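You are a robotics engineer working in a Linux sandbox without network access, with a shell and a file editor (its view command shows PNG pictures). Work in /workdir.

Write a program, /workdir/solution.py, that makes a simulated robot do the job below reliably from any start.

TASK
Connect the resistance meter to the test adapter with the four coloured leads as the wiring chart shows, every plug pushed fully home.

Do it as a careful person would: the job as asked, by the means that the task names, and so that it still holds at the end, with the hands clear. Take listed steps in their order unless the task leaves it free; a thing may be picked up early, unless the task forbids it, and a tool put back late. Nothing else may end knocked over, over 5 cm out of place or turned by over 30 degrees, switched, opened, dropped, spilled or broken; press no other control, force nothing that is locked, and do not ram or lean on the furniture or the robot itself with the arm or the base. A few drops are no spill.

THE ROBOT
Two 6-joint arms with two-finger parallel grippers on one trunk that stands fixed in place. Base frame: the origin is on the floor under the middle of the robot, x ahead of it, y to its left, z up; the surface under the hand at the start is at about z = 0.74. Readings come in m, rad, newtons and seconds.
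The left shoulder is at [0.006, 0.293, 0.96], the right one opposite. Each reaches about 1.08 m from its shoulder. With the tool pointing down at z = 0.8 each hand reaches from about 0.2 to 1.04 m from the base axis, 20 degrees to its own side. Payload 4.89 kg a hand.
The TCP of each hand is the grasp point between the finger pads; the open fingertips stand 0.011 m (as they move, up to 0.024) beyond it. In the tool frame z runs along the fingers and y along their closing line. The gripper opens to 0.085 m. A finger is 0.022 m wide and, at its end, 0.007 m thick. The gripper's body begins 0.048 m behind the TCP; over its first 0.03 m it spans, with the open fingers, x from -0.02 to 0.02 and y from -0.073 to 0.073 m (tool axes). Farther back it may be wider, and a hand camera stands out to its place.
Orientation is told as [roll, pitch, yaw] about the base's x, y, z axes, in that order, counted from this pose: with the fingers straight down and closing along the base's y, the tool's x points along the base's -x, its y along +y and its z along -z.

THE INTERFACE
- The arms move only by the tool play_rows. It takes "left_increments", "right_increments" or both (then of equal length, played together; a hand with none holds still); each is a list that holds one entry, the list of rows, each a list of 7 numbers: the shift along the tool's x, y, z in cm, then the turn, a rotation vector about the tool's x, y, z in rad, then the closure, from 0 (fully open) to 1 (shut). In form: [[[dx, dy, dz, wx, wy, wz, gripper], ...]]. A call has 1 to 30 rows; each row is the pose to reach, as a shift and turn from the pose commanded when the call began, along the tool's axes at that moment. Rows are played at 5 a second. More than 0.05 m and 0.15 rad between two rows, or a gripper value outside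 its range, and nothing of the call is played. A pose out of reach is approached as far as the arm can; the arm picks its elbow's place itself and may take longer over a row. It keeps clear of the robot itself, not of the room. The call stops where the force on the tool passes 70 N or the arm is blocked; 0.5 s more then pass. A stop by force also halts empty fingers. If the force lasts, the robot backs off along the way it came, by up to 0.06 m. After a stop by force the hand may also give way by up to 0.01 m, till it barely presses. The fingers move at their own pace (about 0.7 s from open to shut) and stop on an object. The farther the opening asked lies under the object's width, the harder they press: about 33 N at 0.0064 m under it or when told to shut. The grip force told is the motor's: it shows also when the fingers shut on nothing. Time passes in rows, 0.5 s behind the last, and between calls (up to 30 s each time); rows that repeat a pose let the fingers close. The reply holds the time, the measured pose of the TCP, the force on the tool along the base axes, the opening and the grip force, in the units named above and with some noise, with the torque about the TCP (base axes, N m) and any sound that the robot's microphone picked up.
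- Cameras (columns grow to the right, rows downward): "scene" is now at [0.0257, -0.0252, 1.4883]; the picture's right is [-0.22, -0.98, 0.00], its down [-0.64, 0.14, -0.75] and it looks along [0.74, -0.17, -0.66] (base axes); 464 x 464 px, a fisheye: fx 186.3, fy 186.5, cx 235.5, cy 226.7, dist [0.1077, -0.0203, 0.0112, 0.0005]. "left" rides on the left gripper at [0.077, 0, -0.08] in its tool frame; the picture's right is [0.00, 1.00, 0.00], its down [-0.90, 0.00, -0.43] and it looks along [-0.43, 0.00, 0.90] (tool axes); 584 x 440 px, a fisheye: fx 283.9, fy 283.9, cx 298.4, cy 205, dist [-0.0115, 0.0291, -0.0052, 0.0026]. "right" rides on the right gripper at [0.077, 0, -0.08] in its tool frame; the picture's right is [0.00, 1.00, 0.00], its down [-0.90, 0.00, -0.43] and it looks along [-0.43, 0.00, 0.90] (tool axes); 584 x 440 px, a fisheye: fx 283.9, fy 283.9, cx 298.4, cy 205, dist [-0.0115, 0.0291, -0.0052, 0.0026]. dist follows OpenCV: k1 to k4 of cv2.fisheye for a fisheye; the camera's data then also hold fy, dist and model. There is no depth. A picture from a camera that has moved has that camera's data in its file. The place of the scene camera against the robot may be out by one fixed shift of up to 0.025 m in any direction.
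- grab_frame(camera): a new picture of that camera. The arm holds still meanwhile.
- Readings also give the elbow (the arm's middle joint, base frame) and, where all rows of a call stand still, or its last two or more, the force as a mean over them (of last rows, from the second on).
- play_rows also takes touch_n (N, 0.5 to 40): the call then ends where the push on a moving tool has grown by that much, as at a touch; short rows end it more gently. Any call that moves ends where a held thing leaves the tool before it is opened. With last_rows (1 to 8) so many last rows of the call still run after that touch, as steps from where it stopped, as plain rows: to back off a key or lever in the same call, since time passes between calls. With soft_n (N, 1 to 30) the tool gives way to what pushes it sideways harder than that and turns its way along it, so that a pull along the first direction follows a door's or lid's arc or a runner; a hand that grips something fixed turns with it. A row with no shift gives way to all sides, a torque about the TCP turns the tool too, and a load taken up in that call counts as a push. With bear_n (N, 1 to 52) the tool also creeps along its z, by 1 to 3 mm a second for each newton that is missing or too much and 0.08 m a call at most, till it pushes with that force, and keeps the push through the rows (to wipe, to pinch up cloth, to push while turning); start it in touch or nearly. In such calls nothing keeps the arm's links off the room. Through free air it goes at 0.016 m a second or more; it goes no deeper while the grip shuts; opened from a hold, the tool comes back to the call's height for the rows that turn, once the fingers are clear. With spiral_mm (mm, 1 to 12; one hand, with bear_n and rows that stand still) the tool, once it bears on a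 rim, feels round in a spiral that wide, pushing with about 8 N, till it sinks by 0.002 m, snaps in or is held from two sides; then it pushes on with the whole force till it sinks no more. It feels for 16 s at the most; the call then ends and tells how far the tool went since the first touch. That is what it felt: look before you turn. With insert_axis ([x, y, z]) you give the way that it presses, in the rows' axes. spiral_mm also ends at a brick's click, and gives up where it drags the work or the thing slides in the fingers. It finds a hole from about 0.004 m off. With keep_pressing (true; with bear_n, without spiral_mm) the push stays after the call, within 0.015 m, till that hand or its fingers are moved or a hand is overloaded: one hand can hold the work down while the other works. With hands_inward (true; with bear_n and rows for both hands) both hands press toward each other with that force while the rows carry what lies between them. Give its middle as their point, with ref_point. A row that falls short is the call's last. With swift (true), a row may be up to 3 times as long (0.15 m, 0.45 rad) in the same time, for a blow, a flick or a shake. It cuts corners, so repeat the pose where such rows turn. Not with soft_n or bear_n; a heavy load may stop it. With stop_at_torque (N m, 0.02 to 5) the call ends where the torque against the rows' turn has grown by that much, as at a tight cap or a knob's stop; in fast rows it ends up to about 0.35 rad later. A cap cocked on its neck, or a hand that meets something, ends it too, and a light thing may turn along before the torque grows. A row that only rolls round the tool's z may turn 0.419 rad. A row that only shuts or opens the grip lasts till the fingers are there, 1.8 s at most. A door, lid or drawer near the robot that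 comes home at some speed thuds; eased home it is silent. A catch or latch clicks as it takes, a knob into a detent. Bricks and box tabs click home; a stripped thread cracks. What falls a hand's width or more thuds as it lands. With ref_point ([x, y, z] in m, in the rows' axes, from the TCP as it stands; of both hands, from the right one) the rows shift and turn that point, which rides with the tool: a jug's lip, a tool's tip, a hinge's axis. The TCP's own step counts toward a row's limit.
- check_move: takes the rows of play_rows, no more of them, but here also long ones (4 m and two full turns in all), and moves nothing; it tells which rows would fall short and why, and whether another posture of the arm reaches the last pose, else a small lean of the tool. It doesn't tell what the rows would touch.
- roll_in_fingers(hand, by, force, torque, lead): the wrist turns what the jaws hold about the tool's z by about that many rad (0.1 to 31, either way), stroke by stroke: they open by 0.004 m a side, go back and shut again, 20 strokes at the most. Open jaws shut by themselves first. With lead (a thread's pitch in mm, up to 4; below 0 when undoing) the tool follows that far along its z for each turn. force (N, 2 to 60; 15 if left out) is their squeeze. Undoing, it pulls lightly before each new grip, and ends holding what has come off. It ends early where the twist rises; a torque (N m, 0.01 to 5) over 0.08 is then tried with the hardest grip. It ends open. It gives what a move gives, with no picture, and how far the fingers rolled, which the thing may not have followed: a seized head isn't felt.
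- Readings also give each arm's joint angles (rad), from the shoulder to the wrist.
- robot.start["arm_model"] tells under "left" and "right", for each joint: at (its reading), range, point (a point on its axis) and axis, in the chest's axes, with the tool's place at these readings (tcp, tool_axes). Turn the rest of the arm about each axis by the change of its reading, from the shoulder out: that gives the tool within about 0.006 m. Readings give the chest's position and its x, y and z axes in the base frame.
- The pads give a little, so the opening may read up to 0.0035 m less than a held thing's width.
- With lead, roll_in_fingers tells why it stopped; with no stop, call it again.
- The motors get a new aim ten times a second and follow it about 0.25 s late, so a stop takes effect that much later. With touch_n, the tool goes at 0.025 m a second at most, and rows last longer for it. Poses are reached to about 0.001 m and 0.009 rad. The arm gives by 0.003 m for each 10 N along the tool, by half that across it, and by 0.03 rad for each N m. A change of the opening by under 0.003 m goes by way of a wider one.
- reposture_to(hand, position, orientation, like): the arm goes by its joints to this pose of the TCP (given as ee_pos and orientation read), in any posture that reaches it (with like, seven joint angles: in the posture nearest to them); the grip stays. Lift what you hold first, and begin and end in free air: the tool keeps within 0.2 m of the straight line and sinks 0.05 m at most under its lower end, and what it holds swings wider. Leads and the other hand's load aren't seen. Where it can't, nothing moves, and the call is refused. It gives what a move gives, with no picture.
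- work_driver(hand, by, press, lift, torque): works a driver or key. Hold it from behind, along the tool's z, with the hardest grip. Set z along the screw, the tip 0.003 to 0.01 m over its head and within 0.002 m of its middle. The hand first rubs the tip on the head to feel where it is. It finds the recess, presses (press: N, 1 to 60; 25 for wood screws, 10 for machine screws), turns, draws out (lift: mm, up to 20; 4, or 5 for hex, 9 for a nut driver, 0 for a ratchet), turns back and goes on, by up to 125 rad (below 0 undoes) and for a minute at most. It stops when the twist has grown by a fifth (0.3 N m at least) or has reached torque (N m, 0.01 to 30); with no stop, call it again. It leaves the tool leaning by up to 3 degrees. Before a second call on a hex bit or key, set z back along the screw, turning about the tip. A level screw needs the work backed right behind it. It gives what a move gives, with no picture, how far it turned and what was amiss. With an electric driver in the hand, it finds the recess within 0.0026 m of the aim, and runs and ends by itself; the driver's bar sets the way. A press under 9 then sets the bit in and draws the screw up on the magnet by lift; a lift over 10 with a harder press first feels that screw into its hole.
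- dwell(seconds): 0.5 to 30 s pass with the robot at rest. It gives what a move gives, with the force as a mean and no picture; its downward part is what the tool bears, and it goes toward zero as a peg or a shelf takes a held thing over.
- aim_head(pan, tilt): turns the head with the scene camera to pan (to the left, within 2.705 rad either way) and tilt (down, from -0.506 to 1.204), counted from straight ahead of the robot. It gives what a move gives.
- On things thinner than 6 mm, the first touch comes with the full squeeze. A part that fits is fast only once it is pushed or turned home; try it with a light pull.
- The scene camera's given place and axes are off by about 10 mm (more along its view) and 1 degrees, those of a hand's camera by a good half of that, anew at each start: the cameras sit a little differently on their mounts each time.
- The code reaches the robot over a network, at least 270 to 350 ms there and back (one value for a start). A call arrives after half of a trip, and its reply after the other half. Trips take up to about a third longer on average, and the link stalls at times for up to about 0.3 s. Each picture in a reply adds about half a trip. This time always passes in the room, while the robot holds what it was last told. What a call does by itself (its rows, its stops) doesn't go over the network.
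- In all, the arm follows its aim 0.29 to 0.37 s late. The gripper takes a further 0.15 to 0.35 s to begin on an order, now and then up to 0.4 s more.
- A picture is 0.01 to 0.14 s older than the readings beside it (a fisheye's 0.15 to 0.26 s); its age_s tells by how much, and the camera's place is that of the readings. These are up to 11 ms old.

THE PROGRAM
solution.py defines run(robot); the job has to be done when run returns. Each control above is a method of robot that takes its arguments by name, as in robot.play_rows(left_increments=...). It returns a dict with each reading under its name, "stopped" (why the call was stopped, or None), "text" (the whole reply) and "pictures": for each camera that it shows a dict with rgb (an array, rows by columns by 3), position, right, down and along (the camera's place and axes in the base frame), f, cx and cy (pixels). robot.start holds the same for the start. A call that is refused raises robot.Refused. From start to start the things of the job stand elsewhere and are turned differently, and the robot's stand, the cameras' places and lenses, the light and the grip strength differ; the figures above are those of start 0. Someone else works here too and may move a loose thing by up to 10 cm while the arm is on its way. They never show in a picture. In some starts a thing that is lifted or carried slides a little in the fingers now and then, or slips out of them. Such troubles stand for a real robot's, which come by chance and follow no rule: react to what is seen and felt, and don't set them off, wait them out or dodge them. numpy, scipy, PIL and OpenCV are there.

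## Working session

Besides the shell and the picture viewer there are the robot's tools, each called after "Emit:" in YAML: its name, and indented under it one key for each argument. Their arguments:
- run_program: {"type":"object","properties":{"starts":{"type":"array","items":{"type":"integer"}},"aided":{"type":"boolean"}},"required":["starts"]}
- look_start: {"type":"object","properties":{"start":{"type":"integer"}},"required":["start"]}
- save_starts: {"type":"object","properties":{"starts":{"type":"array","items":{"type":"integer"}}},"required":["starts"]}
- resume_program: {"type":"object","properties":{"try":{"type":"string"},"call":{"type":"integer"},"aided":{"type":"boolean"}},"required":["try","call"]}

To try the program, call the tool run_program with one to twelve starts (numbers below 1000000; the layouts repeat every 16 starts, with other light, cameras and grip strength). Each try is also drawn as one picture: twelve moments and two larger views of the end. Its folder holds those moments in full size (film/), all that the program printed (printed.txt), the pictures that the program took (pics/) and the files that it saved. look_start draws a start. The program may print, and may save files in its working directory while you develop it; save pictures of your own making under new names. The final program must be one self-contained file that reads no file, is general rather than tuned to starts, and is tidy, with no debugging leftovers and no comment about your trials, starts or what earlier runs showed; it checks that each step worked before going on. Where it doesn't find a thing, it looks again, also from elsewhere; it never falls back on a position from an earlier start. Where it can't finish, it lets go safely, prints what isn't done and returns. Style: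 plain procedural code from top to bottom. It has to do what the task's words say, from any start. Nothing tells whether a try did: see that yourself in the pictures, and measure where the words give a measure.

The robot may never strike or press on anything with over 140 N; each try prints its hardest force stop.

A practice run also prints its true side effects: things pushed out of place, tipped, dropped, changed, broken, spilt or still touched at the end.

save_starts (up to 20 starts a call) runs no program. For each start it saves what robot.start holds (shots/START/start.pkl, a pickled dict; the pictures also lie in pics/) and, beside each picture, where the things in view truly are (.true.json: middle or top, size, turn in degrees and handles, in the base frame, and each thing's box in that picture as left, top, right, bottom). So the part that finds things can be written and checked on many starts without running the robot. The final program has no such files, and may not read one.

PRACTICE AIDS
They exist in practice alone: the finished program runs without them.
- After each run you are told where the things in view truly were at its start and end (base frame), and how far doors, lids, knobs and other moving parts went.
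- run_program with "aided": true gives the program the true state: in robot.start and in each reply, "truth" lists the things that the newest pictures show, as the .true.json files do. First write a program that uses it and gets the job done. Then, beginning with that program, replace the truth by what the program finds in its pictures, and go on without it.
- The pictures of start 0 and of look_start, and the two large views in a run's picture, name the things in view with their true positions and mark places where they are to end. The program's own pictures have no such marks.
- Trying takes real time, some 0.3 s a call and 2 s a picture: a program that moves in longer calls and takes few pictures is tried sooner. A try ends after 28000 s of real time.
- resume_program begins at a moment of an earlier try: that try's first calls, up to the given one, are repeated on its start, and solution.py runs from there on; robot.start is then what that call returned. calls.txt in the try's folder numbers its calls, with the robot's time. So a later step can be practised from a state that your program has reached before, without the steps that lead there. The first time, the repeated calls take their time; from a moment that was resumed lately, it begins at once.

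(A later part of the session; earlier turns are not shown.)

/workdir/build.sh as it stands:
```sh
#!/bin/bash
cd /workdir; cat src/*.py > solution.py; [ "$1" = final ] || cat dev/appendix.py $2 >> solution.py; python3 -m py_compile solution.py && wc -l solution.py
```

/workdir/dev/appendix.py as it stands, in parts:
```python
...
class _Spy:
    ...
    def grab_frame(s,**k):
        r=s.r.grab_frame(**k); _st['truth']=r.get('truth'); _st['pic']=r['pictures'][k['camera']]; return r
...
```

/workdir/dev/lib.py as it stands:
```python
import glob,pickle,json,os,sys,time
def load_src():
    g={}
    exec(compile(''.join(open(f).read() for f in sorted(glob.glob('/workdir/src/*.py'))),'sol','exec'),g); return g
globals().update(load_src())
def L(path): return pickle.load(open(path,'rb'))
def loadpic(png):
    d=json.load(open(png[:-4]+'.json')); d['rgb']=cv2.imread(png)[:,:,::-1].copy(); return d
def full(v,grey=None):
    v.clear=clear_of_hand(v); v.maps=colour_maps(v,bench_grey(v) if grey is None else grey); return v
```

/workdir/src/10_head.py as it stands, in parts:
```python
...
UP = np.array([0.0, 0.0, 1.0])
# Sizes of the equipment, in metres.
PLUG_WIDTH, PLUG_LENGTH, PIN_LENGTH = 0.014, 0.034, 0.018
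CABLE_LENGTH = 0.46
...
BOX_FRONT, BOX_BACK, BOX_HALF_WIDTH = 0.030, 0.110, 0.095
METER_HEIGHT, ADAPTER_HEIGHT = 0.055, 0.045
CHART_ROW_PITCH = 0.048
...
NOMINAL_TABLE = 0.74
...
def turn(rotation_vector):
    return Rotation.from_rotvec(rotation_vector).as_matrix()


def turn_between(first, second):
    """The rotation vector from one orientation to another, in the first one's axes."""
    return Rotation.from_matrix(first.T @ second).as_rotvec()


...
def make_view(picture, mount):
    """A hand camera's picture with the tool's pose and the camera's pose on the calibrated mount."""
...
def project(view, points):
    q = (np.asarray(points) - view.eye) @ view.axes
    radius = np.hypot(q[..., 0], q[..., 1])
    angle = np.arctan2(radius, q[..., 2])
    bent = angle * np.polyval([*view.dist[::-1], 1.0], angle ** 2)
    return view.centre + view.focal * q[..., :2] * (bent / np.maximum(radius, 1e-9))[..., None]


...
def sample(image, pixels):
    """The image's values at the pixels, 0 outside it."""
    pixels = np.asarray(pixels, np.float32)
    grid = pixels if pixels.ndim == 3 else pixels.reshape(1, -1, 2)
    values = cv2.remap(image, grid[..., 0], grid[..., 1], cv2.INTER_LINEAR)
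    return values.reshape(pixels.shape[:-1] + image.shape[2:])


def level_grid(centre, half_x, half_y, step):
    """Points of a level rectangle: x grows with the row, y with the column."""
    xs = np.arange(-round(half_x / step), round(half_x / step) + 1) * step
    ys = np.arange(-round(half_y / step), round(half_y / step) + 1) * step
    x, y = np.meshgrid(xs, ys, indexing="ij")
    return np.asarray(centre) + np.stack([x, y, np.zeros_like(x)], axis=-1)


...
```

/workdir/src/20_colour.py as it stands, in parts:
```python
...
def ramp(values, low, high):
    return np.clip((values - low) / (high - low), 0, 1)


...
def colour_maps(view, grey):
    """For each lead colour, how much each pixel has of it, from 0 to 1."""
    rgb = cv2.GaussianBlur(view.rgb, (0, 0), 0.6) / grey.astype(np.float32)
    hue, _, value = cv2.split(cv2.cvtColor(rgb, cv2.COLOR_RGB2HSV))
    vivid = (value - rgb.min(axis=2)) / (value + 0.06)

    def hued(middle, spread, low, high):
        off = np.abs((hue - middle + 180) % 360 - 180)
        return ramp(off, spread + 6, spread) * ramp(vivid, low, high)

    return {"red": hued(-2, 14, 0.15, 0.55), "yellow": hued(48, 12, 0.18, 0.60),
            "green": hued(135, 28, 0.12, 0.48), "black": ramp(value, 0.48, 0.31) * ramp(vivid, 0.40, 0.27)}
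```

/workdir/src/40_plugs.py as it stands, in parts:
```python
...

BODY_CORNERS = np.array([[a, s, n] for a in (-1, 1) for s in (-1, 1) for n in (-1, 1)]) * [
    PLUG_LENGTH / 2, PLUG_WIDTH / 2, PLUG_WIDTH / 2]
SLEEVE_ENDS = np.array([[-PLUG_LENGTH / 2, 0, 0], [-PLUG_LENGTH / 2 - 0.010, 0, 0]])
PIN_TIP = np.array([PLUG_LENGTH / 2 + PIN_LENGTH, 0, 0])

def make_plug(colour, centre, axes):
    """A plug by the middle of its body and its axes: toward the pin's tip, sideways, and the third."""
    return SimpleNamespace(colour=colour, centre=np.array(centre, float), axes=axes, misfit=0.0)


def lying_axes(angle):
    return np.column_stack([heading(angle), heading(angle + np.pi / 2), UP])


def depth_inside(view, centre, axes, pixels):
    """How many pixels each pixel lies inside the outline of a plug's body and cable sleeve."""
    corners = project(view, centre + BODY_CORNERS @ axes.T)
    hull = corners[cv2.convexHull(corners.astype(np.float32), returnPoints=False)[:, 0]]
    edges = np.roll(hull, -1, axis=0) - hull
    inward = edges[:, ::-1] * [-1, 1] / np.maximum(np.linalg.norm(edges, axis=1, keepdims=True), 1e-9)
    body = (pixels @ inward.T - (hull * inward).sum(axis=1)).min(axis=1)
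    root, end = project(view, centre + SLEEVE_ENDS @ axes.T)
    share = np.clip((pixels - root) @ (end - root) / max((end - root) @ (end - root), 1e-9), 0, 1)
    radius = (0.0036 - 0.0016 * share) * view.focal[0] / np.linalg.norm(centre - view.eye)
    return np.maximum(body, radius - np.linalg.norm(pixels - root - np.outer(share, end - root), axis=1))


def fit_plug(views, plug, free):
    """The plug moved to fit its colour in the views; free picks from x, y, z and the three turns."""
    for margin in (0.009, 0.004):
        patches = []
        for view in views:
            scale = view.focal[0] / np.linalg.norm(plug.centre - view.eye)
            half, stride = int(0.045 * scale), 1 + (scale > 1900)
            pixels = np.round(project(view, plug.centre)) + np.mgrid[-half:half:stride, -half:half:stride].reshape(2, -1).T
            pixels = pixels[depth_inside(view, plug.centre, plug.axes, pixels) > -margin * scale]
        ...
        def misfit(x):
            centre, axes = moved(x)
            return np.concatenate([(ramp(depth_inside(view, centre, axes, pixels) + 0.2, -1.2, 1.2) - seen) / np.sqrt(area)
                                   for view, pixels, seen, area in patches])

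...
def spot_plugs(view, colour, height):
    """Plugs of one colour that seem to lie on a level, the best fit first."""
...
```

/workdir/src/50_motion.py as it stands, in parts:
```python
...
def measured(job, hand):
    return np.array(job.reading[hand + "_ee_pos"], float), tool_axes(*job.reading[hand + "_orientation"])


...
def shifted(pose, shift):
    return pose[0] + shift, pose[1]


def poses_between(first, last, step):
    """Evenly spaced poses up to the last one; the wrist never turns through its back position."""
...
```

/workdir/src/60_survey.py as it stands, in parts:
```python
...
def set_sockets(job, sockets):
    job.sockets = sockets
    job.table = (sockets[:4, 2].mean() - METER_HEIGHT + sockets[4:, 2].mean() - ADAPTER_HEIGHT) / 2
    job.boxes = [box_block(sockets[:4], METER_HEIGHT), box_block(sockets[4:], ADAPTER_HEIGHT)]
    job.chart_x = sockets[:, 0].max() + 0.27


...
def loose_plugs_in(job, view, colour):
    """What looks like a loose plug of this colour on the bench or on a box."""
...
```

```bash
cd /workdir && cat > dev/x1.py <<'EOF'

def run(robot):
    job=SimpleNamespace(robot=robot,reading=robot.start,gap={'right':0.0})
    job.aim={'right':measured(job,'right')}
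    P0=job.aim['right']
    def go(dx,dy,dz,**o):
        pose=shifted(P0,np.array([dx,dy,dz])/1000)
        a=job.aim['right']; ps=poses_between(a,pose,o.pop('step',0.004))+[pose]*o.pop('rest',2)
        rows=[[*map(float,(p[0]-a[0])@a[1]*100),*map(float,turn_between(a[1],p[1])),1.0] for p in ps]
        R=job.reading=robot.play_rows(right_increments=[rows],**o)
        now=measured(job,'right'); job.aim['right']=now if R['stopped'] else pose
        T=[t for t in R.get('truth',[]) if t['name']=='red plug' and t['centre'][1]>-0.2]
        print(f'{dx} {dy} {dz}',(now[0]-P0[0])*1000,turn_between(P0[1],now[1])*1000,'F',R['right_contact_force'],(R['stopped'] or '')[:150],[l for l in R['text'].split('\n') if l.startswith('heard')] or '',file=_log,flush=True)
        return R['right_contact_force'][2]
    def truth():
        R=robot.grab_frame(camera='right')
        print([(t['centre'],t['tilt']) for t in R['truth'] if t['name']=='red plug' and t['centre'][1]>-0.2],file=_log)
    truth()
    for dz in [-6,-9,-12,-15,-17,-19,-20,-21,-22,-23,-24,-25,-26,-27,-28,-29,-30,-31,-32,-33,-34,-36,-38]:
        if go(0,0,dz)>38: break
        if dz in(-26,-28,-30,-32): truth()
    truth()
    for dz in [-27,-26,-25,-24,-23,-22,-21,-20,-18,-16,-12,0]: go(0,0,dz)
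    truth()
    for dx,dy in ((1.5,0),(-1.5,0),(0,2),(0,3),(15,8)):
        go(dx,dy,-2)
        go(dx,dy,-16,touch_n=3.0,step=0.001,rest=1)
        go(dx,dy,0)
EOF
./build.sh dev dev/x1.py
```

```text
1188 solution.py
```

Emit:
resume_program:
  try: "006_start2"
  call: 56
  aided: true

```text
start 2: the program ran to its end; ended at 224 s after 57 calls; force stops 0; side effects: ohm red lead b is still touched; picture: runs/007_start2/film.png
truly, at the start (base frame, m): red lead middle [0.809, -0.524, 0.742]; red plug middle [0.66, -0.486, 0.747], turned -63.0 degrees; red plug middle [0.687, -0.537, 0.747], turned -63.0 degrees; yellow lead middle [0.807, 0.115, 0.743]; yellow plug middle [0.657, 0.135, 0.747], turned -86.0 degrees; yellow plug middle [0.661, 0.077, 0.747], turned -86.0 degrees; green lead middle [0.791, -0.667, 0.743]; green plug middle [0.642, -0.637, 0.747], turned -90.0 degrees; green plug middle [0.642, -0.695, 0.747], turned -90.0 degrees; black lead middle [0.848, -0.015, 0.743]; black plug middle [0.728, -0.046, 0.747], turned -91.0 degrees; black plug middle [0.728, -0.104, 0.747], turned -91.0 degrees
truly, at the end (base frame, m): red lead middle [0.848, -0.251, 0.868]; red plug middle [0.805, -0.417, 0.799], turned -89.0 degrees; red plug middle [0.822, -0.09, 0.832], turned -90.0 degrees; yellow lead middle [0.807, 0.115, 0.743]; yellow plug middle [0.657, 0.135, 0.747], turned -86.0 degrees; yellow plug middle [0.661, 0.077, 0.747], turned -86.0 degrees; green lead middle [0.791, -0.667, 0.743]; green plug middle [0.642, -0.637, 0.747], turned -90.0 degrees; green plug middle [0.642, -0.695, 0.747], turned -90.0 degrees; black lead middle [0.848, -0.015, 0.743]; black plug middle [0.728, -0.046, 0.747], turned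 -91.0 degrees; black plug middle [0.728, -0.104, 0.747], turned -91.0 degrees; wiring chart middle [1.11, -0.354, 0.945], turned -100.0 degrees
```

```bash
cd /workdir; cat runs/007_start2/log.txt | cut -c1-200
```

```text
[([0.806, -0.099, 0.832], 1)]
0 0 -6 [ 0.  -0.1 -5. ] [0. 0. 0.] F [-0.5, -1.0, -0.6]  
0 0 -9 [ 0.  -0.1 -7.9] [0. 0. 0.] F [0.1, 0.1, 1.7]  
0 0 -12 [ 0.1 -0.2 -8.1] [-2. -2. -0.] F [-2.2, 0.3, 4.5]  
0 0 -15 [ -0.4  -0.4 -12. ] [-2.1  3.  -2.1] F [-4.2, 0.1, 3.4]  
0 0 -17 [ -0.7  -0.5 -13.9] [-0.  1.  0.] F [-3.5, 1.0, 2.3]  
0 0 -19 [ -0.8  -0.5 -15.5] [-2.  1.  0.] F [-3.4, 0.9, 2.4]  
0 0 -20 [ -0.6  -0.4 -16.5] [-2.  4.  0.] F [-4.7, 0.6, 2.8]  
0 0 -21 [ -0.7  -0.4 -16.7] [-2.7  0.  -0.7] F [-2.4, 0.9, 3.4]  
0 0 -22 [ -0.8  -0.4 -17.2] [-2.7 -2.  -0.7] F [-3.6, 0.8, 4.3]  
0 0 -23 [ -0.9  -0.3 -17.9] [-2. -4. -0.] F [-4.5, -0.2, 5.6]  
0 0 -24 [ -1.   -0.3 -18.2] [-2. -5. -0.] F [-4.2, -0.1, 6.4]  
0 0 -25 [ -1.   -0.5 -19. ] [-2. -5. -0.] F [-3.8, 1.4, 8.2]  
0 0 -26 [ -1.2  -0.4 -19.2] [  0.7 -11.    0.7] F [-1.5, 0.2, 7.8]  
[([0.805, -0.099, 0.813], 1)]
0 0 -27 [ -1.2  -0.7 -19.4] [-4.3 -9.   0.7] F [-2.7, 0.7, 9.0]  
0 0 -28 [ -1.1  -0.3 -19.6] [-1.3 -9.   0.7] F [-2.4, -0.7, 11.7]  
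[([0.805, -0.099, 0.812], 1)]
0 0 -29 [ -0.9  -0.6 -22.7] [-2. -7. -0.] F [-4.0, -0.5, 7.6]  ['heard: snap']
0 0 -30 [ -1.   -0.7 -23.8] [-2. -7. -0.] F [-3.7, 0.6, 8.0]  
[([0.805, -0.099, 0.809], 1)]
0 0 -31 [ -1.1  -0.7 -23.9] [ -0.6 -11.    1.4] F [-3.9, -0.6, 11.1]  
0 0 -32 [ -1.1  -0.7 -23.9] [ -0.6 -11.    1.4] F [-4.1, -0.5, 10.8]  
[([0.805, -0.099, 0.809], 1)]
0 0 -33 [ -1.2  -0.7 -24. ] [ -0.6 -12.    1.4] F [-4.3, 0.0, 12.2]  
0 0 -34 [ -1.2  -0.7 -24. ] [ -1.3 -14.    0.7] F [-4.5, -1.3, 14.3]  
0 0 -36 [ -1.4  -0.7 -24.2] [ -0.9 -19.    2.1] F [-5.8, -1.1, 18.9]  
0 0 -38 [ -1.6  -0.6 -24.1] [ -2.9 -25.    2. ] F [-5.1, 1.1, 22.6]  
[([0.805, -0.099, 0.808], 0)]
0 0 -27 [ -0.8  -0.8 -23.7] [-5. -7. -0.] F [-1.2, 2.3, 3.6]  
0 0 -26 [ -0.6  -0.7 -23.6] [-2. -2. -0.] F [-2.9, 1.2, 2.3]  
0 0 -25 [ -0.5  -0.7 -23.6] [-2.  0.  0.] F [-3.4, 0.6, 0.7]  
0 0 -24 [ -0.4  -0.7 -23.5] [-2.  3.  0.] F [-1.9, 1.4, -1.5]  
0 0 -23 [ -0.3  -0.7 -23.4] [-2.  5.  0.] F [-2.7, 1.1, -2.8]  
0 0 -22 [ -0.3  -0.5 -23.2] [-3.4  7.  -1.4] F [-2.2, 1.8, -5.4]  
0 0 -21 [ -0.4  -0.4 -22. ] [-0.  7.  0.] F [-2.6, -0.2, -8.8]  
0 0 -20 [ -0.3  -0.6 -20.7] [-0.  7.  0.] F [-2.2, 0.0, -8.6]  
0 0 -18 [ -0.5  -0.6 -14.7] [-2.  1.  0.] F [-4.0, -0.9, -2.1]  
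0 0 -16 [ -0.3  -0.5 -11.2] [-1.3 -0.   0.7] F [-2.6, -0.2, 0.5]  ['heard: pop']
0 0 -12 [-0.5 -0.6 -9.9] [-2.  0.  0.] F [-1.1, 1.1, 0.9]  
0 0 0 [-1.1 -0.6  1.9] [0. 0. 0.] F [-0.6, 0.4, 0.1]  
[([0.805, -0.099, 0.834], 1)]
1.5 0 -2 [-0.3 -0.8 -0.3] [0. 0. 0.] F [0.8, 0.1, 0.3]  
1.5 0 -16 [ 0.6 -1.2 -7.9] [-2.  2.  0.] F [-2.5, 0.6, 1.3] stopped in row 12 (right hand): the force on the tool changed by as much as was asked; the commanded pose now lies on the row's line, as far
1.5 0 0 [ 2.  -0.7  0.5] [0. 0. 0.] F [0.1, -0.6, 0.4]  
-1.5 0 -2 [-1.1 -0.5 -2. ] [0. 0. 0.] F [-0.2, -0.2, 0.7]  
-1.5 0 -16 [ -0.6  -0.4 -12. ] [ 0.6 -2.  -1.4] F [0.2, 0.2, 0.9] stopped in row 14 (right hand): the force on the tool changed by as much as was asked; the commanded pose now lies on the row's line, 
-1.5 0 0 [-2.   0.5  0.7] [0. 0. 0.] F [0.1, -0.8, 0.1]  
0 2 -2 [-0.1  2.6 -1.9] [0. 0. 0.] F [1.1, -0.4, -0.4]  
0 2 -16 [ 0.7  2.3 -6.6] [-0. -2.  0.] F [0.2, 0.6, 1.4] stopped in row 9 (right hand): the force on the tool changed by as much as was asked; the commanded pose now lies on the row's line, as far alo
0 2 0 [-0.7  1.5  0. ] [0. 0. 0.] F [-0.2, -0.2, 1.7]  
0 3 -2 [-1.4  3.  -2. ] [0. 0. 0.] F [0.4, 0.3, 0.4]  
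0 3 -16 [-1.2  2.8 -6.6] [-0. -2.  0.] F [0.3, -0.6, 0.9] stopped in row 9 (right hand): the force on the tool changed by as much as was asked; the commanded pose now lies on the row's line, as far al
0 3 0 [-0.1  3.2 -0.7] [0. 0. 0.] F [-0.1, 0.2, -0.2]  
15 8 -2 [14.8  8.8 -2.6] [0. 0. 0.] F [0.1, -0.1, 0.6]  
15 8 -16 [14.9  7.9 -6.6] [-0. -2.  0.] F [0.5, -0.2, -0.8] stopped in row 8 (right hand): the force on the tool changed by as much as was asked; the commanded pose now lies on the row's line, as far 
15 8 0 [16.5  8.4  0.1] [-2.9  7.   2.2] F [0.6, -0.3, 0.2]  
```

```bash
cd /workdir && cat >> dev/lib.py <<'EOF'
def load_views(run):
    out={}
    for d in L(run+'/views.pkl'):
        pic=dict(d['pic']); pic['rgb']=cv2.imdecode(pic['png'],1)[:,:,::-1].copy()
        v=full(make_view(pic,d['mount']),d['grey']); v.d=d; v.grey=d['grey']; out[d['n']]=v
    return out
def job_of(v):
    d=v.d; job=SimpleNamespace(seated=dict(d['seated']),loose=[],sockets=None,boxes=[],table=0.74)
    if d['sockets'] is not None:
        set_sockets(job,d['sockets']); job.chart_x=d['chart_x']
    return job
def true_plugs(v,colour=None):
    out=[]
    for t in v.d['truth'] or []:
        if t['name'].endswith(' plug') and (colour is None or t['name'].startswith(colour)):
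            ax=lying_axes(np.radians(t['yaw']-90)); p=make_plug(t['name'].split()[0],np.array(t['centre'])-ax[:,0]*0.0045,ax); p.tilt=t['tilt']; p.raw=t
            out.append(p)
    return out
EOF
cat > tmp/t1.py <<'EOF'
exec(open('/workdir/dev/lib.py').read())
rows=[]
for run,ns in (('006_start2',(13,38,52,53)),('006_start0',(13,49,58,60)),('006_start1',(44,45,46,49))):
    V=load_views('runs/'+run); r=[]
    for n in ns:
        v=V[n]; val=(cv2.GaussianBlur(v.rgb,(0,0),0.6)/v.grey).max(2)
        im=cv2.applyColorMap(np.clip(val/0.8*255,0,255).astype(np.uint8),cv2.COLORMAP_TURBO)
        im[v.maps['black']>0.5]=im[v.maps['black']>0.5]*0.4+150
        r.append(im[20:290,60:540])
    rows.append(np.hstack(r))
cv2.imwrite('tmp/a.png',np.vstack(rows))
EOF
python3 tmp/t1.py
```

```text
(no output)
```

View /workdir/tmp/a.png

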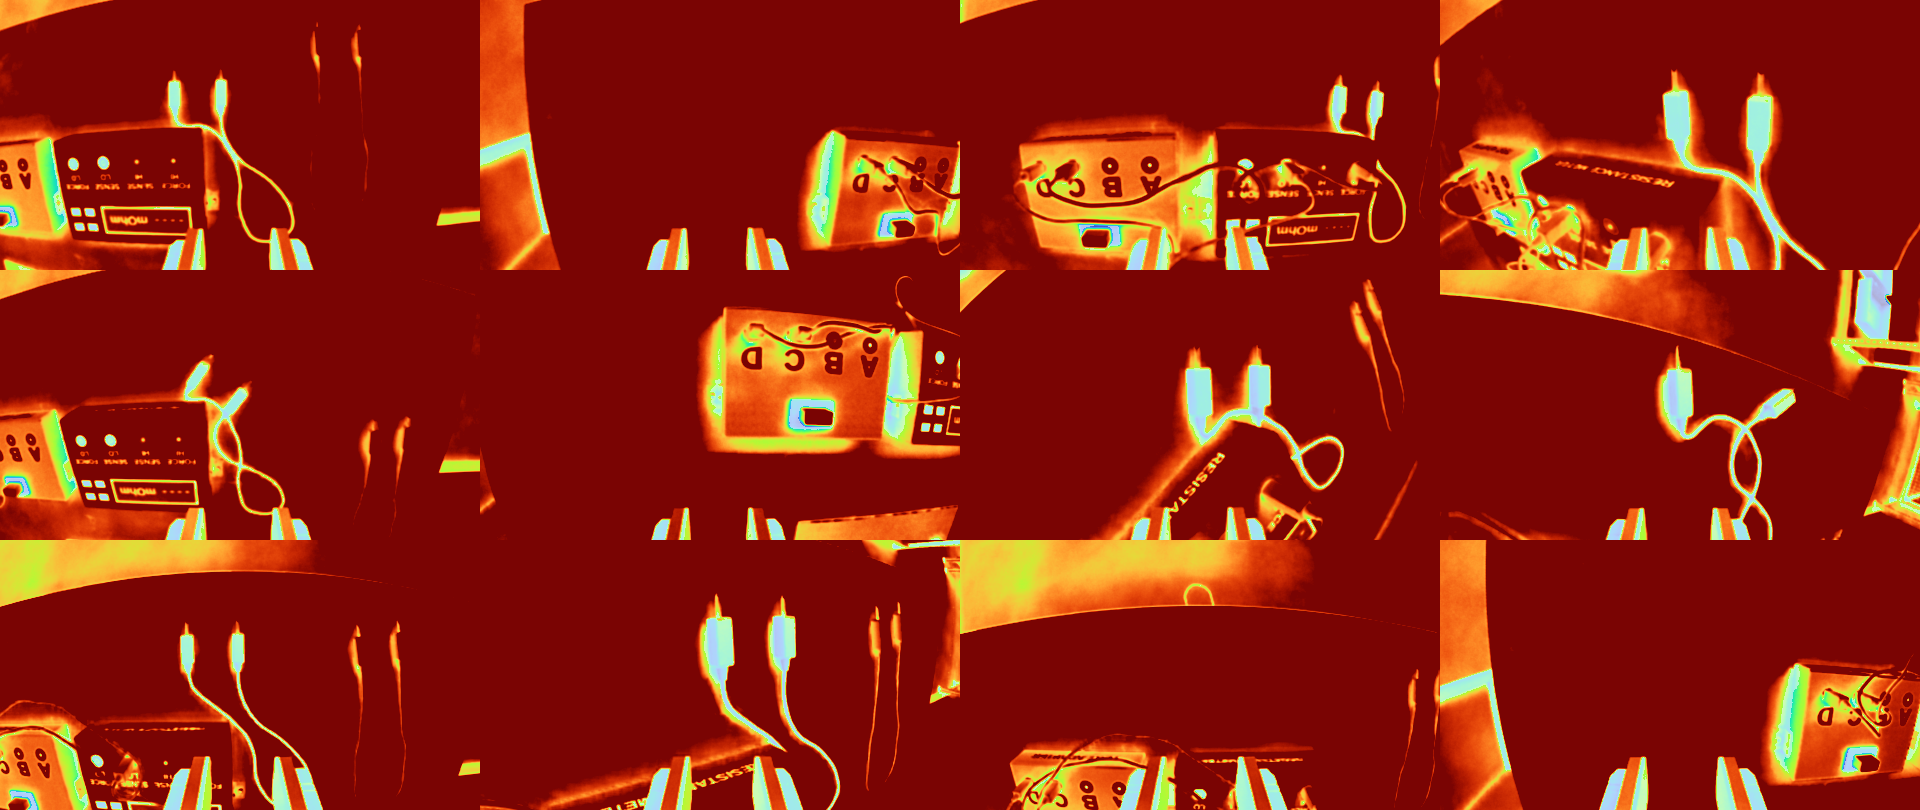

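```bash
cd /workdir && cat > tmp/ev_black.py <<'EOF'
exec(open('/workdir/dev/lib.py').read())
G=spot_plugs.__globals__
np.set_printoptions(precision=2,suppress=True,linewidth=200)
VS=[]
for run,ns in (('006_start2',(1,11,12,13,38,39,41,42,52,53,54,55,56,57,70,80)),('006_start0',(1,12,13,14,43,49,50,54,56,57,58,59,60,64,65,66,67,73,74)),('006_start1',(1,13,44,45,46,49,50,98,99,112)),('006_start4',(1,13,14,50,51,52,53,58,59,63,64))):
    V=load_views('runs/'+run); VS+=[(run[-1],V[n]) for n in ns if V[n].d['sockets'] is not None]
def variant(v,name):
    rgb = cv2.GaussianBlur(v.rgb, (0, 0), 0.6) / v.grey.astype(np.float32)
    value=rgb.max(2); vivid=(value-rgb.min(2))/(value+0.06)
    if name=='old': return ramp(value,0.48,0.31)*ramp(vivid,0.40,0.27)
    k,hi,lo=name
    k=int(k*v.focal[0]/(v.eye[2]-0.74))|1
    around=np.minimum(cv2.morphologyEx(value,cv2.MORPH_CLOSE,cv2.getStructuringElement(cv2.MORPH_ELLIPSE,(k,k))),1.0)
    return ramp(value/around,hi,lo)*ramp(vivid,0.40,0.27)
for name in eval(sys.argv[1]):
    good=[];bad=[];miss=0
    for s,v in VS:
        v.maps['black']=variant(v,name).astype(np.float32); job=job_of(v)
        T=[t for t in true_plugs(v,'black') if t.centre[2]<0.76 and t.centre[2]>0.7]
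        F=loose_plugs_in(job,v,'black')
        for p in F:
            d=[np.linalg.norm((p.centre-t.centre)[:2]) for t in T]
            if d and min(d)<0.008:
                t=T[int(np.argmin(d))]; good.append((p.misfit,min(d)*1000,np.degrees(np.arccos(np.clip(p.axes[:,0]@t.axes[:,0],-1,1)))))
            else: bad.append((round(p.misfit,2),s,v.d['n'],int(p.centre[0]*1000),int(p.centre[1]*1000),int(p.centre[2]*1000)))
    g=np.array(good)
    print(name,'true',len(g),'misfit pct',np.percentile(g[:,0],[20,50,80,95]),'err',np.percentile(g[:,1],[50,90]),'ang',np.percentile(g[:,2],[50,90]),'flips',(g[:,2]>90).sum())
    print('   false',len(bad),sorted(bad)[:7],flush=True)
EOF
(python3 tmp/ev_black.py "['old',(0.035,0.52,0.34),(0.035,0.56,0.36)]" > tmp/o1.txt &
python3 tmp/ev_black.py "[(0.035,0.50,0.38),(0.035,0.60,0.40),(0.025,0.56,0.36)]" > tmp/o2.txt; wait); cat tmp/o1.txt tmp/o2.txt
```

```text
(0.035, 0.5, 0.38) true 57 misfit pct [0.18 0.25 0.31 0.37] err [1.73 3.64] ang [0.87 4.25] flips 2
   false 9 [(np.float64(0.21), '4', 59, 714, 105, 747), (np.float64(0.24), '4', 58, 716, 104, 747), (np.float64(0.31), '2', 11, 851, -889, 747), (np.float64(0.32), '2', 11, 889, -889, 747), (np.float64(0.38), '2', 11, 865, -889, 747), (np.float64(0.39), '2', 70, 634, -68, 747), (np.float64(0.4), '2', 56, 638, -70, 747)]
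(0.035, 0.6, 0.4) true 59 misfit pct [0.13 0.2  0.25 0.33] err [1.83 3.43] ang [0.86 4.79] flips 3
   false 19 [(np.float64(0.17), '4', 58, 716, 104, 747), (np.float64(0.18), '4', 59, 714, 105, 747), (np.float64(0.24), '0', 54, 784, -873, 747), (np.float64(0.26), '0', 54, 782, -860, 747), (np.float64(0.26), '0', 54, 787, -888, 747), (np.float64(0.26), '2', 11, 789, -958, 747), (np.float64(0.26), '2', 38, 786, -926, 747)]
(0.025, 0.56, 0.36) true 53 misfit pct [0.23 0.26 0.31 0.37] err [1.9  3.66] ang [0.9  3.57] flips 1
   false 6 [(np.float64(0.2), '4', 59, 714, 105, 747), (np.float64(0.31), '4', 58, 716, 104, 747), (np.float64(0.33), '2', 11, 883, -889, 747), (np.float64(0.34), '2', 11, 853, -889, 747), (np.float64(0.36), '2', 11, 868, -889, 747), (np.float64(0.43), '2', 53, 867, -397, 792)]
```

```bash
cd /workdir && cat tmp/o1.txt; cat > tmp/t2.py <<'EOF'
exec(open('/workdir/dev/lib.py').read())
tiles=[]
def variant(v,k=0.035,hi=0.60,lo=0.40):
    rgb = cv2.GaussianBlur(v.rgb, (0, 0), 0.6) / v.grey.astype(np.float32)
    value=rgb.max(2); vivid=(value-rgb.min(2))/(value+0.06)
    k=int(k*v.focal[0]/(v.eye[2]-0.74))|1
    around=np.minimum(cv2.morphologyEx(value,cv2.MORPH_CLOSE,cv2.getStructuringElement(cv2.MORPH_ELLIPSE,(k,k))),1.0)
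    return (ramp(value/around,hi,lo)*ramp(vivid,0.40,0.27)).astype(np.float32)
for run,ns in (('006_start2',(13,52,53)),('006_start0',(13,58,60)),('006_start1',(44,45))):
    V=load_views('runs/'+run)
    for n in ns:
        v=V[n]; v.maps['black']=variant(v)
        t=true_plugs(v,'black')[0]
        p=fit_plug([v],t,[0,1,5]); c=project(v,p.centre); sc=v.focal[0]/np.linalg.norm(p.centre-v.eye); h=0.042*sc
        g=np.stack(np.meshgrid(np.linspace(-h,h,230),np.linspace(-h,h,230)),-1)+c
        a=sample(v.rgb,g)[:,:,::-1]*1.3; m=np.repeat(sample(v.maps['black'],g)[:,:,None],3,2)*255
        d=depth_inside(v,p.centre,p.axes,g.reshape(-1,2)).reshape(230,230)
        d2=depth_inside(v,t.centre,t.axes,g.reshape(-1,2)).reshape(230,230)
        m[np.abs(d)<0.15]=(0,0,255); m[np.abs(d2)<0.1]=(0,255,0)
        im=np.clip(np.vstack([a,m]),0,255).astype(np.uint8); cv2.putText(im,f'{n} {p.misfit:.2f}',(3,15),0,0.5,(0,0,255),1); tiles.append(im)
cv2.imwrite('tmp/a.png',np.hstack(tiles))
EOF
python3 tmp/t2.py
```

```text
(no output)
```

View /workdir/tmp/a.png

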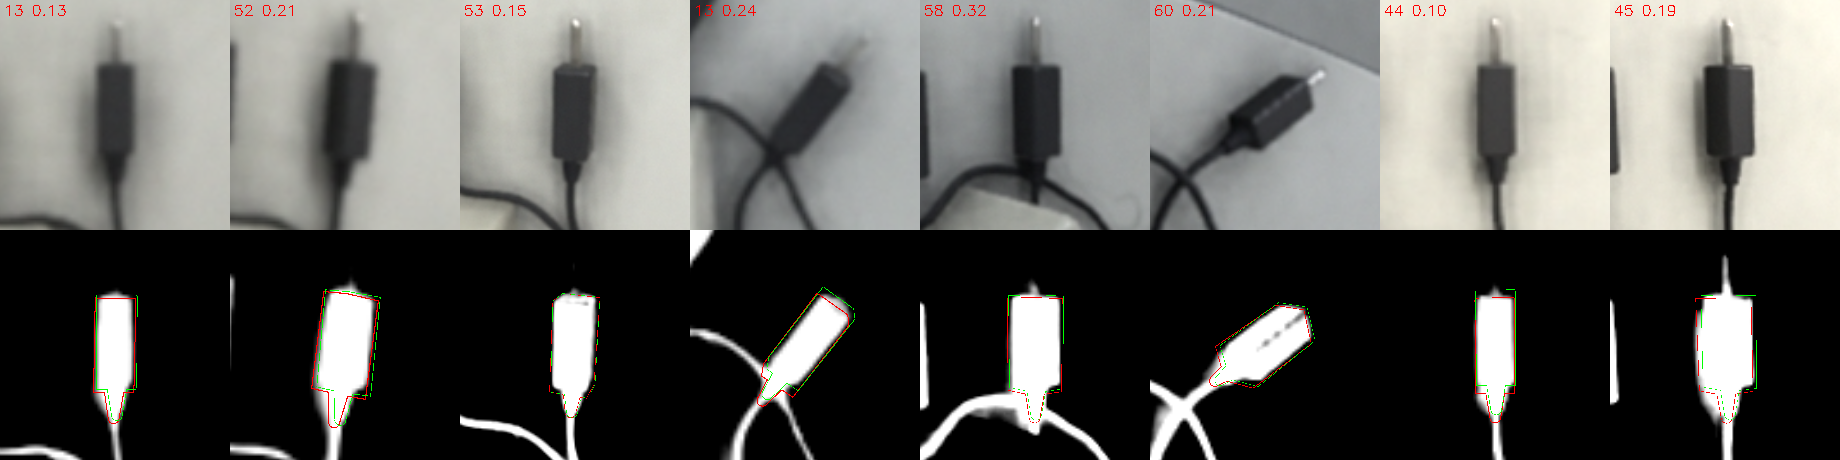

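```bash
cd /workdir && cat > tmp/t3.py <<'EOF'
exec(open('/workdir/dev/lib.py').read())
np.set_printoptions(precision=2,suppress=True,linewidth=200)
def depth(view,centre,axes,pixels,P):
    Lb,W,r0,r1,Ls,rc=P/1000
    C=np.array([[a,s,n] for a in(-1,1) for s in(-1,1) for n in(-1,1)])*[Lb/2,W/2,W/2]
    corners = project(view, centre + C @ axes.T)
    hull = corners[cv2.convexHull(corners.astype(np.float32), returnPoints=False)[:, 0]]
    edges = np.roll(hull, -1, axis=0) - hull
    inward = edges[:, ::-1] * [-1, 1] / np.maximum(np.linalg.norm(edges, axis=1, keepdims=True), 1e-9)
    body = (pixels @ inward.T - (hull * inward).sum(axis=1)).min(axis=1)
    sc=view.focal[0]/np.linalg.norm(centre-view.eye)
    root,end,far=project(view,centre+np.array([[-Lb/2,0,0],[-Lb/2-Ls,0,0],[-Lb/2-0.025,0,0]])@axes.T)
    sh=np.clip((pixels-root)@(end-root)/((end-root)@(end-root)),0,1)
    sl=(r0+(r1-r0)*sh)*sc-np.linalg.norm(pixels-root-np.outer(sh,end-root),axis=1)
    sh=np.clip((pixels-root)@(far-root)/((far-root)@(far-root)),0,1)
    cb=rc*sc-np.linalg.norm(pixels-root-np.outer(sh,far-root),axis=1)
    return np.maximum(np.maximum(body,sl),cb)
for run,ns in (('006_start2',((15,'red'),(21,'red'),(27,'green'),(33,'green'),(57,'yellow'))),('006_start0',((29,'green'),(31,'green'),(39,'green'))),('006_start1',((33,'green'),(39,'green'),(23,'red')))):
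    V=load_views('runs/'+run)
    for n,col in ns:
        v=V[n]; t=min(true_plugs(v,col),key=lambda t:np.linalg.norm(t.centre-v.eye)); p=fit_plug([v],t,[0,1,5])
        sc=v.focal[0]/np.linalg.norm(p.centre-v.eye); h=int(0.045*sc)
        px=np.round(project(v,p.centre))+np.mgrid[-h:h,-h:h].reshape(2,-1).T
        px=px[depth_inside(v,p.centre,p.axes,px)>-0.005*sc]; seen=sample(v.maps[col],px)
        def f(x): return ramp(depth(v,p.centre+[x[0]/1000,x[1]/1000,0],turn(UP*x[2]*0.05)@p.axes,px,x[3:])+0.2,-1.2,1.2)-seen
        r=least_squares(f,[0.1,0.1,0.1,34,14,4.5,3,7,2],diff_step=None,x_scale=1,jac='3-point')
        c=p.centre+[r.x[0]/1000,r.x[1]/1000,0]
        print(run,n,col,r.x[3:],'misfit %.3f -> %.3f'%(p.misfit,2*r.cost/(0.034*0.014*sc*sc)),'centre-truth',(c-t.centre)@t.axes*1000)
EOF
python3 tmp/t3.py
```

```text
006_start2 15 red [32.89 12.49  4.8   2.9   9.02  1.59] misfit 0.097 -> 0.010 centre-truth [ 1.92 -0.37  0.  ]
006_start2 21 red [32.99 12.75  5.08  2.91  9.45  1.81] misfit 0.097 -> 0.007 centre-truth [2.14 0.69 0.  ]
006_start2 27 green [32.55 12.1   4.45  2.83  9.23  1.39] misfit 0.119 -> 0.009 centre-truth [1.58 0.28 0.  ]
006_start2 33 green [34.7  11.79  6.41 -2.22  0.21 -1.02] misfit 0.317 -> 0.109 centre-truth [ 9.12 -0.19  0.  ]
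006_start2 57 yellow [33.22 12.65  5.29  3.18  9.48  1.85] misfit 0.127 -> 0.022 centre-truth [ 2.54 -0.02  0.  ]
006_start0 29 green [32.51 12.25  4.77  2.63  9.91  1.48] misfit 0.132 -> 0.005 centre-truth [ 0.78 -0.03  0.  ]
006_start0 31 green [32.14 12.07  4.59  2.71  9.54  1.46] misfit 0.149 -> 0.007 centre-truth [ 0.37 -0.35  0.  ]
006_start0 39 green [32.39 12.3   4.84  2.57 10.06  1.38] misfit 0.126 -> 0.005 centre-truth [0.8  0.29 0.  ]
006_start1 33 green [30.94 13.01  5.15  2.53 10.29  1.56] misfit 0.079 -> 0.009 centre-truth [ 0.04 -0.46  0.  ]
006_start1 39 green [32.08 11.96  4.45  2.56  9.57  1.24] misfit 0.162 -> 0.020 centre-truth [ 0.74 -0.09  0.  ]
006_start1 23 red [32.79 12.41  4.63  3.14  8.78  1.55] misfit 0.132 -> 0.014 centre-truth [ 2.06 -1.54  0.  ]
```

```bash
cd /workdir && cat > tmp/t3.py <<'EOF'
exec(open('/workdir/dev/lib.py').read())
np.set_printoptions(precision=2,suppress=True,linewidth=200)
def depth(view,centre,axes,pixels,P):
    Lb,W,ch,r0,r1,Ls,rc=P/1000
    C=np.array([[a*(Lb/2-c[0]),s*(W/2-c[1]),n*(W/2-c[2])] for a in(-1,1) for s in(-1,1) for n in(-1,1) for c in ch*(1-np.eye(3))])
    corners = project(view, centre + C @ axes.T)
    hull = corners[cv2.convexHull(corners.astype(np.float32), returnPoints=False)[:, 0]]
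    edges = np.roll(hull, -1, axis=0) - hull
    inward = edges[:, ::-1] * [-1, 1] / np.maximum(np.linalg.norm(edges, axis=1, keepdims=True), 1e-9)
    body = (pixels @ inward.T - (hull * inward).sum(axis=1)).min(axis=1)
    sc=view.focal[0]/np.linalg.norm(centre-view.eye)
    root,end,far=project(view,centre+np.array([[-Lb/2,0,0],[-Lb/2-Ls,0,0],[-Lb/2-0.025,0,0]])@axes.T)
    sh=np.clip((pixels-root)@(end-root)/((end-root)@(end-root)),0,1)
    sl=(r0+(r1-r0)*sh)*sc-np.linalg.norm(pixels-root-np.outer(sh,end-root),axis=1)
    sh=np.clip((pixels-root)@(far-root)/((far-root)@(far-root)),0,1)
    cb=rc*sc-np.linalg.norm(pixels-root-np.outer(sh,far-root),axis=1)
    return np.maximum(np.maximum(body,sl),cb)
for run,ns in (('006_start2',((14,'red'),(15,'red'),(20,'red'),(21,'red'),(26,'green'),(27,'green'),(57,'yellow'),(56,'yellow'))),('006_start0',((28,'green'),(29,'green'),(30,'green'),(31,'green'),(38,'green'),(39,'green'),(44,'green'))),('006_start1',((32,'green'),(33,'green'),(38,'green'),(39,'green'),(22,'red'),(23,'red'),(44,'yellow')))):
    V=load_views('runs/'+run); D=[]
    for n,col in ns:
        v=V[n]; t=min(true_plugs(v,col),key=lambda t:np.linalg.norm(t.centre-v.eye)); t.centre[2]=0.747; p=fit_plug([v],t,[0,1,5])
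        sc=v.focal[0]/np.linalg.norm(p.centre-v.eye); h=int(0.045*sc)
        px=np.round(project(v,p.centre))+np.mgrid[-h:h,-h:h].reshape(2,-1).T
        px=px[depth_inside(v,p.centre,p.axes,px)>-0.005*sc]; D.append((v,p,px,sample(v.maps[col],px),sc,t))
    def parts(x): return [(ramp(depth(v,p.centre+[y[0]/1000,y[1]/1000,0],turn(UP*y[2]*0.05)@p.axes,px,x[:7])+x[7],-x[8],x[8])-seen)/np.sqrt(0.034*0.014*sc*sc) for (v,p,px,seen,sc,t),y in zip(D,x[9:].reshape(-1,3)-1)]
    r=least_squares(lambda x:np.concatenate(parts(x)),[34,14,1.2,4.8,2.8,9,1.6,0.2,1.2]+[1.0]*(3*len(D)),diff_step=0.01,max_nfev=15)
    print(run,r.x[:9],np.array([(e**2).sum() for e in parts(r.x)]))
    print('   along',np.array([(p.centre+[y[0]/1000,y[1]/1000,0]-t.centre)@t.axes[:,0]*1000 for (v,p,px,seen,sc,t),y in zip(D,r.x[9:].reshape(-1,3)-1)]))
EOF
python3 tmp/t3.py
```

```text
006_start2 [34.55 14.15  2.4   5.09  2.69  9.25  1.72 -0.11  1.49] [0.01 0.01 0.01 0.02 0.02 0.02 0.02 0.01]
   along [1.1  1.56 1.77 1.77 0.53 1.19 2.07 0.94]
006_start0 [32.55 13.03  1.72  5.    1.36 12.83  1.29  0.11  1.77] [0.01 0.02 0.01 0.01 0.01 0.02 1.12]
   along [ 1.19  0.73  0.53  0.22  0.95  0.69 -4.48]
006_start1 [33.63 13.78  2.07  4.81  2.58  9.58  1.62  0.03  1.32] [0.   0.01 0.01 0.02 0.01 0.02 0.01]
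   along [-0.53 -0.42  0.27  0.43  0.8   1.92 -1.11]
```

```bash
cd /workdir && python3 - <<'EOF'
import re
def sub(path,old,new,cnt=1):
    s=open(path).read(); assert old in s,(path,old); open(path,'w').write(s.replace(old,new) if cnt==0 else s.replace(old,new,cnt))
sub('src/20_colour.py','''    return {"red"''','''    span = int(0.035 * view.focal[0] / max(view.eye[2] - NOMINAL_TABLE, 0.12)) | 1
    surroundings = np.minimum(cv2.morphologyEx(value, cv2.MORPH_CLOSE, np.ones((span, span), np.uint8)), 1) + 0.001
    black = ramp(value / surroundings, 0.60, 0.38) * ramp(vivid, 0.40, 0.27)
    return {"red"''')
sub('src/20_colour.py','"black": ramp(value, 0.48, 0.31) * ramp(vivid, 0.40, 0.27)}','"black": black}')
s=open('src/40_plugs.py').read()
a=s.index('BODY_CORNERS = '); b=s.index('PIN_TIP = ')
s=s[:a]+'''BODY_CORNERS = np.array([(np.array([PLUG_LENGTH, PLUG_WIDTH, PLUG_WIDTH]) / 2 - bevel) * [a, s, n]
                         for a in (-1, 1) for s in (-1, 1) for n in (-1, 1) for bevel in 0.0021 * (1 - np.eye(3))])
'''+s[b:]
a=s.index('def depth_inside'); b=s.index('def fit_plug')
s=s[:a]+'''def depth_inside(view, centre, axes, pixels, cable=0.0):
    """How many pixels each pixel lies inside the outline of a plug's body, its sleeve and a length of cable."""
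    corners = project(view, centre + BODY_CORNERS @ axes.T)
    hull = corners[cv2.convexHull(corners.astype(np.float32), returnPoints=False)[:, 0]]
    edges = np.roll(hull, -1, axis=0) - hull
    inward = edges[:, ::-1] * [-1, 1] / np.maximum(np.linalg.norm(edges, axis=1, keepdims=True), 1e-9)
    body = (pixels @ inward.T - (hull * inward).sum(axis=1)).min(axis=1)
    length = SLEEVE_LENGTH + cable
    root, end = project(view, centre - np.outer([PLUG_LENGTH / 2, PLUG_LENGTH / 2 + length], axes[:, 0]))
    share = np.clip((pixels - root) @ (end - root) / max((end - root) @ (end - root), 1e-9), 0, 1)
    radius = np.interp(share * length, [0, SLEEVE_LENGTH + 0.001, SLEEVE_LENGTH + 0.003], [0.0049, 0.0025, 0.0016])
    scale = view.focal[0] / np.linalg.norm(centre - view.eye)
    return np.maximum(body, radius * scale - np.linalg.norm(pixels - root - np.outer(share, end - root), axis=1))


def silhouette(view, centre, axes, pixels):
    return ramp(depth_inside(view, centre, axes, pixels, 0.015), -1.4, 1.4)


'''+s[b:]
s=s.replace('''(ramp(depth_inside(view, centre, axes, pixels) + 0.2, -1.2, 1.2) - seen)''','''(silhouette(view, centre, axes, pixels) - seen)''')
open('src/40_plugs.py','w').write(s)
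sub('src/10_head.py','PLUG_WIDTH, PLUG_LENGTH, PIN_LENGTH = 0.014, 0.034, 0.018','PLUG_WIDTH, PLUG_LENGTH, PIN_LENGTH, SLEEVE_LENGTH = 0.014, 0.034, 0.018, 0.0094')
sub('src/10_head.py','METER_HEIGHT, ADAPTER_HEIGHT = 0.055, 0.045','METER_HEIGHT, ADAPTER_HEIGHT = 0.0556, 0.0456')
EOF
cat > tmp/ev_plugs.py <<'EOF'
exec(open('/workdir/dev/lib.py').read())
np.set_printoptions(precision=2,suppress=True,linewidth=200)
VS=[]
for run,ns in (('006_start2',(11,12,13,14,20,26,38,39,41,42,52,53,54,55,56,57,70,80)),('006_start0',(12,13,14,28,36,43,49,50,54,56,57,58,59,60,64,65,66,67,73,74)),('006_start1',(13,28,29,32,38,44,45,46,49,50,98,99,112)),('006_start4',(13,14,50,51,52,53,58,59,63,64))):
    V=load_views('runs/'+run); VS+=[(run[-1],V[n]) for n in ns if V[n].d['sockets'] is not None]
for col in sys.argv[1:]:
    good=[];bad=[]; t0=time.time()
    for s,v in VS:
        job=job_of(v)
        T=[t for t in true_plugs(v,col) if t.centre[2]<0.76 and t.centre[2]>0.7]
        F=loose_plugs_in(job,v,col)
        for p in F:
            d=[np.linalg.norm((p.centre-t.centre)[:2]) for t in T]
            if d and min(d)<0.008:
                t=T[int(np.argmin(d))]; good.append((p.misfit,min(d)*1000,np.degrees(np.arccos(np.clip(p.axes[:,0]@t.axes[:,0],-1,1))),int(s),v.d['n']))
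            else: bad.append((round(float(p.misfit),2),s,v.d['n'],int(p.centre[0]*1000),int(p.centre[1]*1000),int(p.centre[2]*1000)))
    g=np.array(good)
    print(col,'true',len(g),'misfit pct',np.percentile(g[:,0],[20,50,80,95]),'err',np.percentile(g[:,1],[50,90]),'ang',np.percentile(g[:,2],[50,90]),'flips',g[g[:,2]>90].tolist(),'t/view',(time.time()-t0)/len(VS))
    print('   false',len(bad),sorted(bad)[:12],flush=True)
EOF
export OMP_NUM_THREADS=1 OPENBLAS_NUM_THREADS=1; python3 tmp/ev_plugs.py black green > tmp/o1.txt 2>&1 & python3 tmp/ev_plugs.py red yellow > tmp/o2.txt 2>&1; wait; cat tmp/o1.txt tmp/o2.txt
```

```text
red true 9 misfit pct [0.01 0.01 0.01 0.02] err [1.2  1.94] ang [0.5  0.71] flips [] t/view 0.255813223416688
   false 3 [(0.23, '2', 55, 867, -391, 792), (0.37, '1', 99, 990, 157, 747), (0.39, '1', 99, 983, 140, 747)]
yellow true 37 misfit pct [0.01 0.01 0.02 0.03] err [1.09 1.63] ang [1.41 2.2 ] flips [] t/view 0.2915899167295362
   false 1 [(0.35, '2', 42, 667, 92, 746)]
```

```bash
cd /workdir && ls shots/1 shots/1/pics; ls runs/005_start6 | head -30
```

```text
shots/1:
pics
start.pkl

shots/1/pics:
000_left.json
000_left.png
000_left.true.json
000_right.json
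000_right.png
000_right.true.json
000_scene.json
000_scene.png
000_scene.true.json
c0.pkl
c1.pkl
c2.pkl
c3.pkl
c4.pkl
c5.pkl
calls.txt
ch.pkl
film
film.png
l0.pkl
l1.pkl
l2.pkl
pics
printed.txt
sl.pkl
sm.pkl
solution.py
sr.pkl
```

```bash
cd /workdir && free -m; cat tmp/o1.txt; export OMP_NUM_THREADS=1 OPENBLAS_NUM_THREADS=1; time python3 tmp/ev_plugs.py black green
```

```text
               total        used        free      shared  buff/cache   available
Mem:            3984         334        3562          13         305        3650
Swap:              0           0           0
black true 64 misfit pct [0.05 0.08 0.15 0.35] err [1.11 2.53] ang [0.96 5.49] flips [[0.44897337018145533, 5.332978162399885, 146.1707456193853, 2.0, 56.0], [0.2846279598784208, 2.162061773335471, 177.43013231973808, 0.0, 12.0], [0.3427387810644774, 4.4355392789774095, 171.34172463188662, 0.0, 56.0], [0.15352531776654288, 2.8271282627282126, 178.65776432234716, 4.0, 52.0]] t/view 0.7573478534573415
   false 37 [(0.03, '4', 58, 715, 105, 747), (0.04, '4', 59, 715, 105, 747), (0.16, '2', 20, 748, -898, 746), (0.17, '0', 49, 890, -213, 747), (0.17, '2', 26, 715, -928, 746), (0.18, '2', 41, 809, -262, 746), (0.19, '1', 32, 732, -796, 747), (0.2, '0', 28, 796, -882, 747), (0.2, '0', 54, 783, -868, 747), (0.21, '1', 38, 748, -829, 747), (0.21, '2', 11, 787, -952, 746), (0.21, '2', 38, 785, -920, 746)]
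green true 19 misfit pct [0.01 0.01 0.02 0.03] err [1.09 1.85] ang [0.25 0.74] flips [] t/view 0.2586485401528781
   false 1 [(0.01, '0', 43, 665, -248, 747)]
real	1m27.300s
user	1m24.904s
sys	0m2.784s
```

```bash
cd /workdir && cat > tmp/t4.py <<'EOF'
exec(open('/workdir/dev/lib.py').read())
tiles=[]
for s in range(16):
    g=level_grid(np.array([0.84,-0.26,0.745]),0.25,0.6,0.0025)[::-1,::-1]
    best=np.zeros(g.shape); q=np.zeros(g.shape[:2])
    for h in ('left','right'):
        v=make_view(loadpic(f'shots/{s}/pics/000_{h}.png'),np.zeros(6)); px=project(v,g)
        im=sample(v.rgb,px); w=(im.max(2)>45)/np.linalg.norm(g-v.eye,axis=2)
        best[w>q]=im[w>q]; q=np.maximum(q,w)
    im=np.clip(best[:,:,::-1]*1.2,0,255).astype(np.uint8).copy(); 
    T={}
    for h in ('left','right','scene'):
        for t in json.load(open(f'shots/{s}/pics/000_{h}.true.json')) if isinstance(json.load(open(f'shots/{s}/pics/000_{h}.true.json')),list) else json.load(open(f'shots/{s}/pics/000_{h}.true.json'))['things']:
            if t['name'].endswith('lead'): T[t['name'][:3]]=t.get('top_z')
    print(s,T)
    cv2.putText(im,str(s),(3,15),0,0.5,(0,255,255),1); tiles.append(im)
cv2.imwrite('tmp/a.png',np.vstack([np.hstack(tiles[i:i+4]) for i in range(0,16,4)]))
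EOF
python3 tmp/t4.py
```

```text
0 {'red': 0.747, 'yel': 0.747, 'gre': 0.747, 'bla': 0.747}
1 {'red': 0.747, 'yel': 0.747, 'gre': 0.747, 'bla': 0.747}
2 {'red': 0.747, 'yel': 0.747, 'gre': 0.747, 'bla': 0.747}
3 {'red': 0.747, 'yel': 0.747, 'gre': 0.747, 'bla': 0.747}
4 {'red': 0.747, 'yel': 0.747, 'gre': 0.747, 'bla': 0.747}
5 {'red': 0.747, 'yel': 0.747, 'gre': 0.747, 'bla': 0.747}
6 {'red': 0.747, 'yel': 0.747, 'gre': 0.747, 'bla': 0.747}
7 {'red': 0.747, 'yel': 0.747, 'gre': 0.747, 'bla': 0.747}
8 {'red': 0.747, 'yel': 0.747, 'gre': 0.747, 'bla': 0.747}
9 {'red': 0.808, 'yel': 0.747, 'gre': 0.747, 'bla': 0.747}
10 {'red': 0.792, 'yel': 0.747, 'gre': 0.747, 'bla': 0.747}
11 {'red': 0.748, 'yel': 0.747, 'gre': 0.747, 'bla': 0.747}
12 {'red': 0.747, 'yel': 0.747, 'gre': 0.747, 'bla': 0.747}
13 {'red': 0.747, 'yel': 0.747, 'gre': 0.747, 'bla': 0.747}
14 {'red': 0.747, 'yel': 0.747, 'gre': 0.747, 'bla': 0.747}
15 {'red': 0.748, 'yel': 0.747, 'gre': 0.747, 'bla': 0.747}
```

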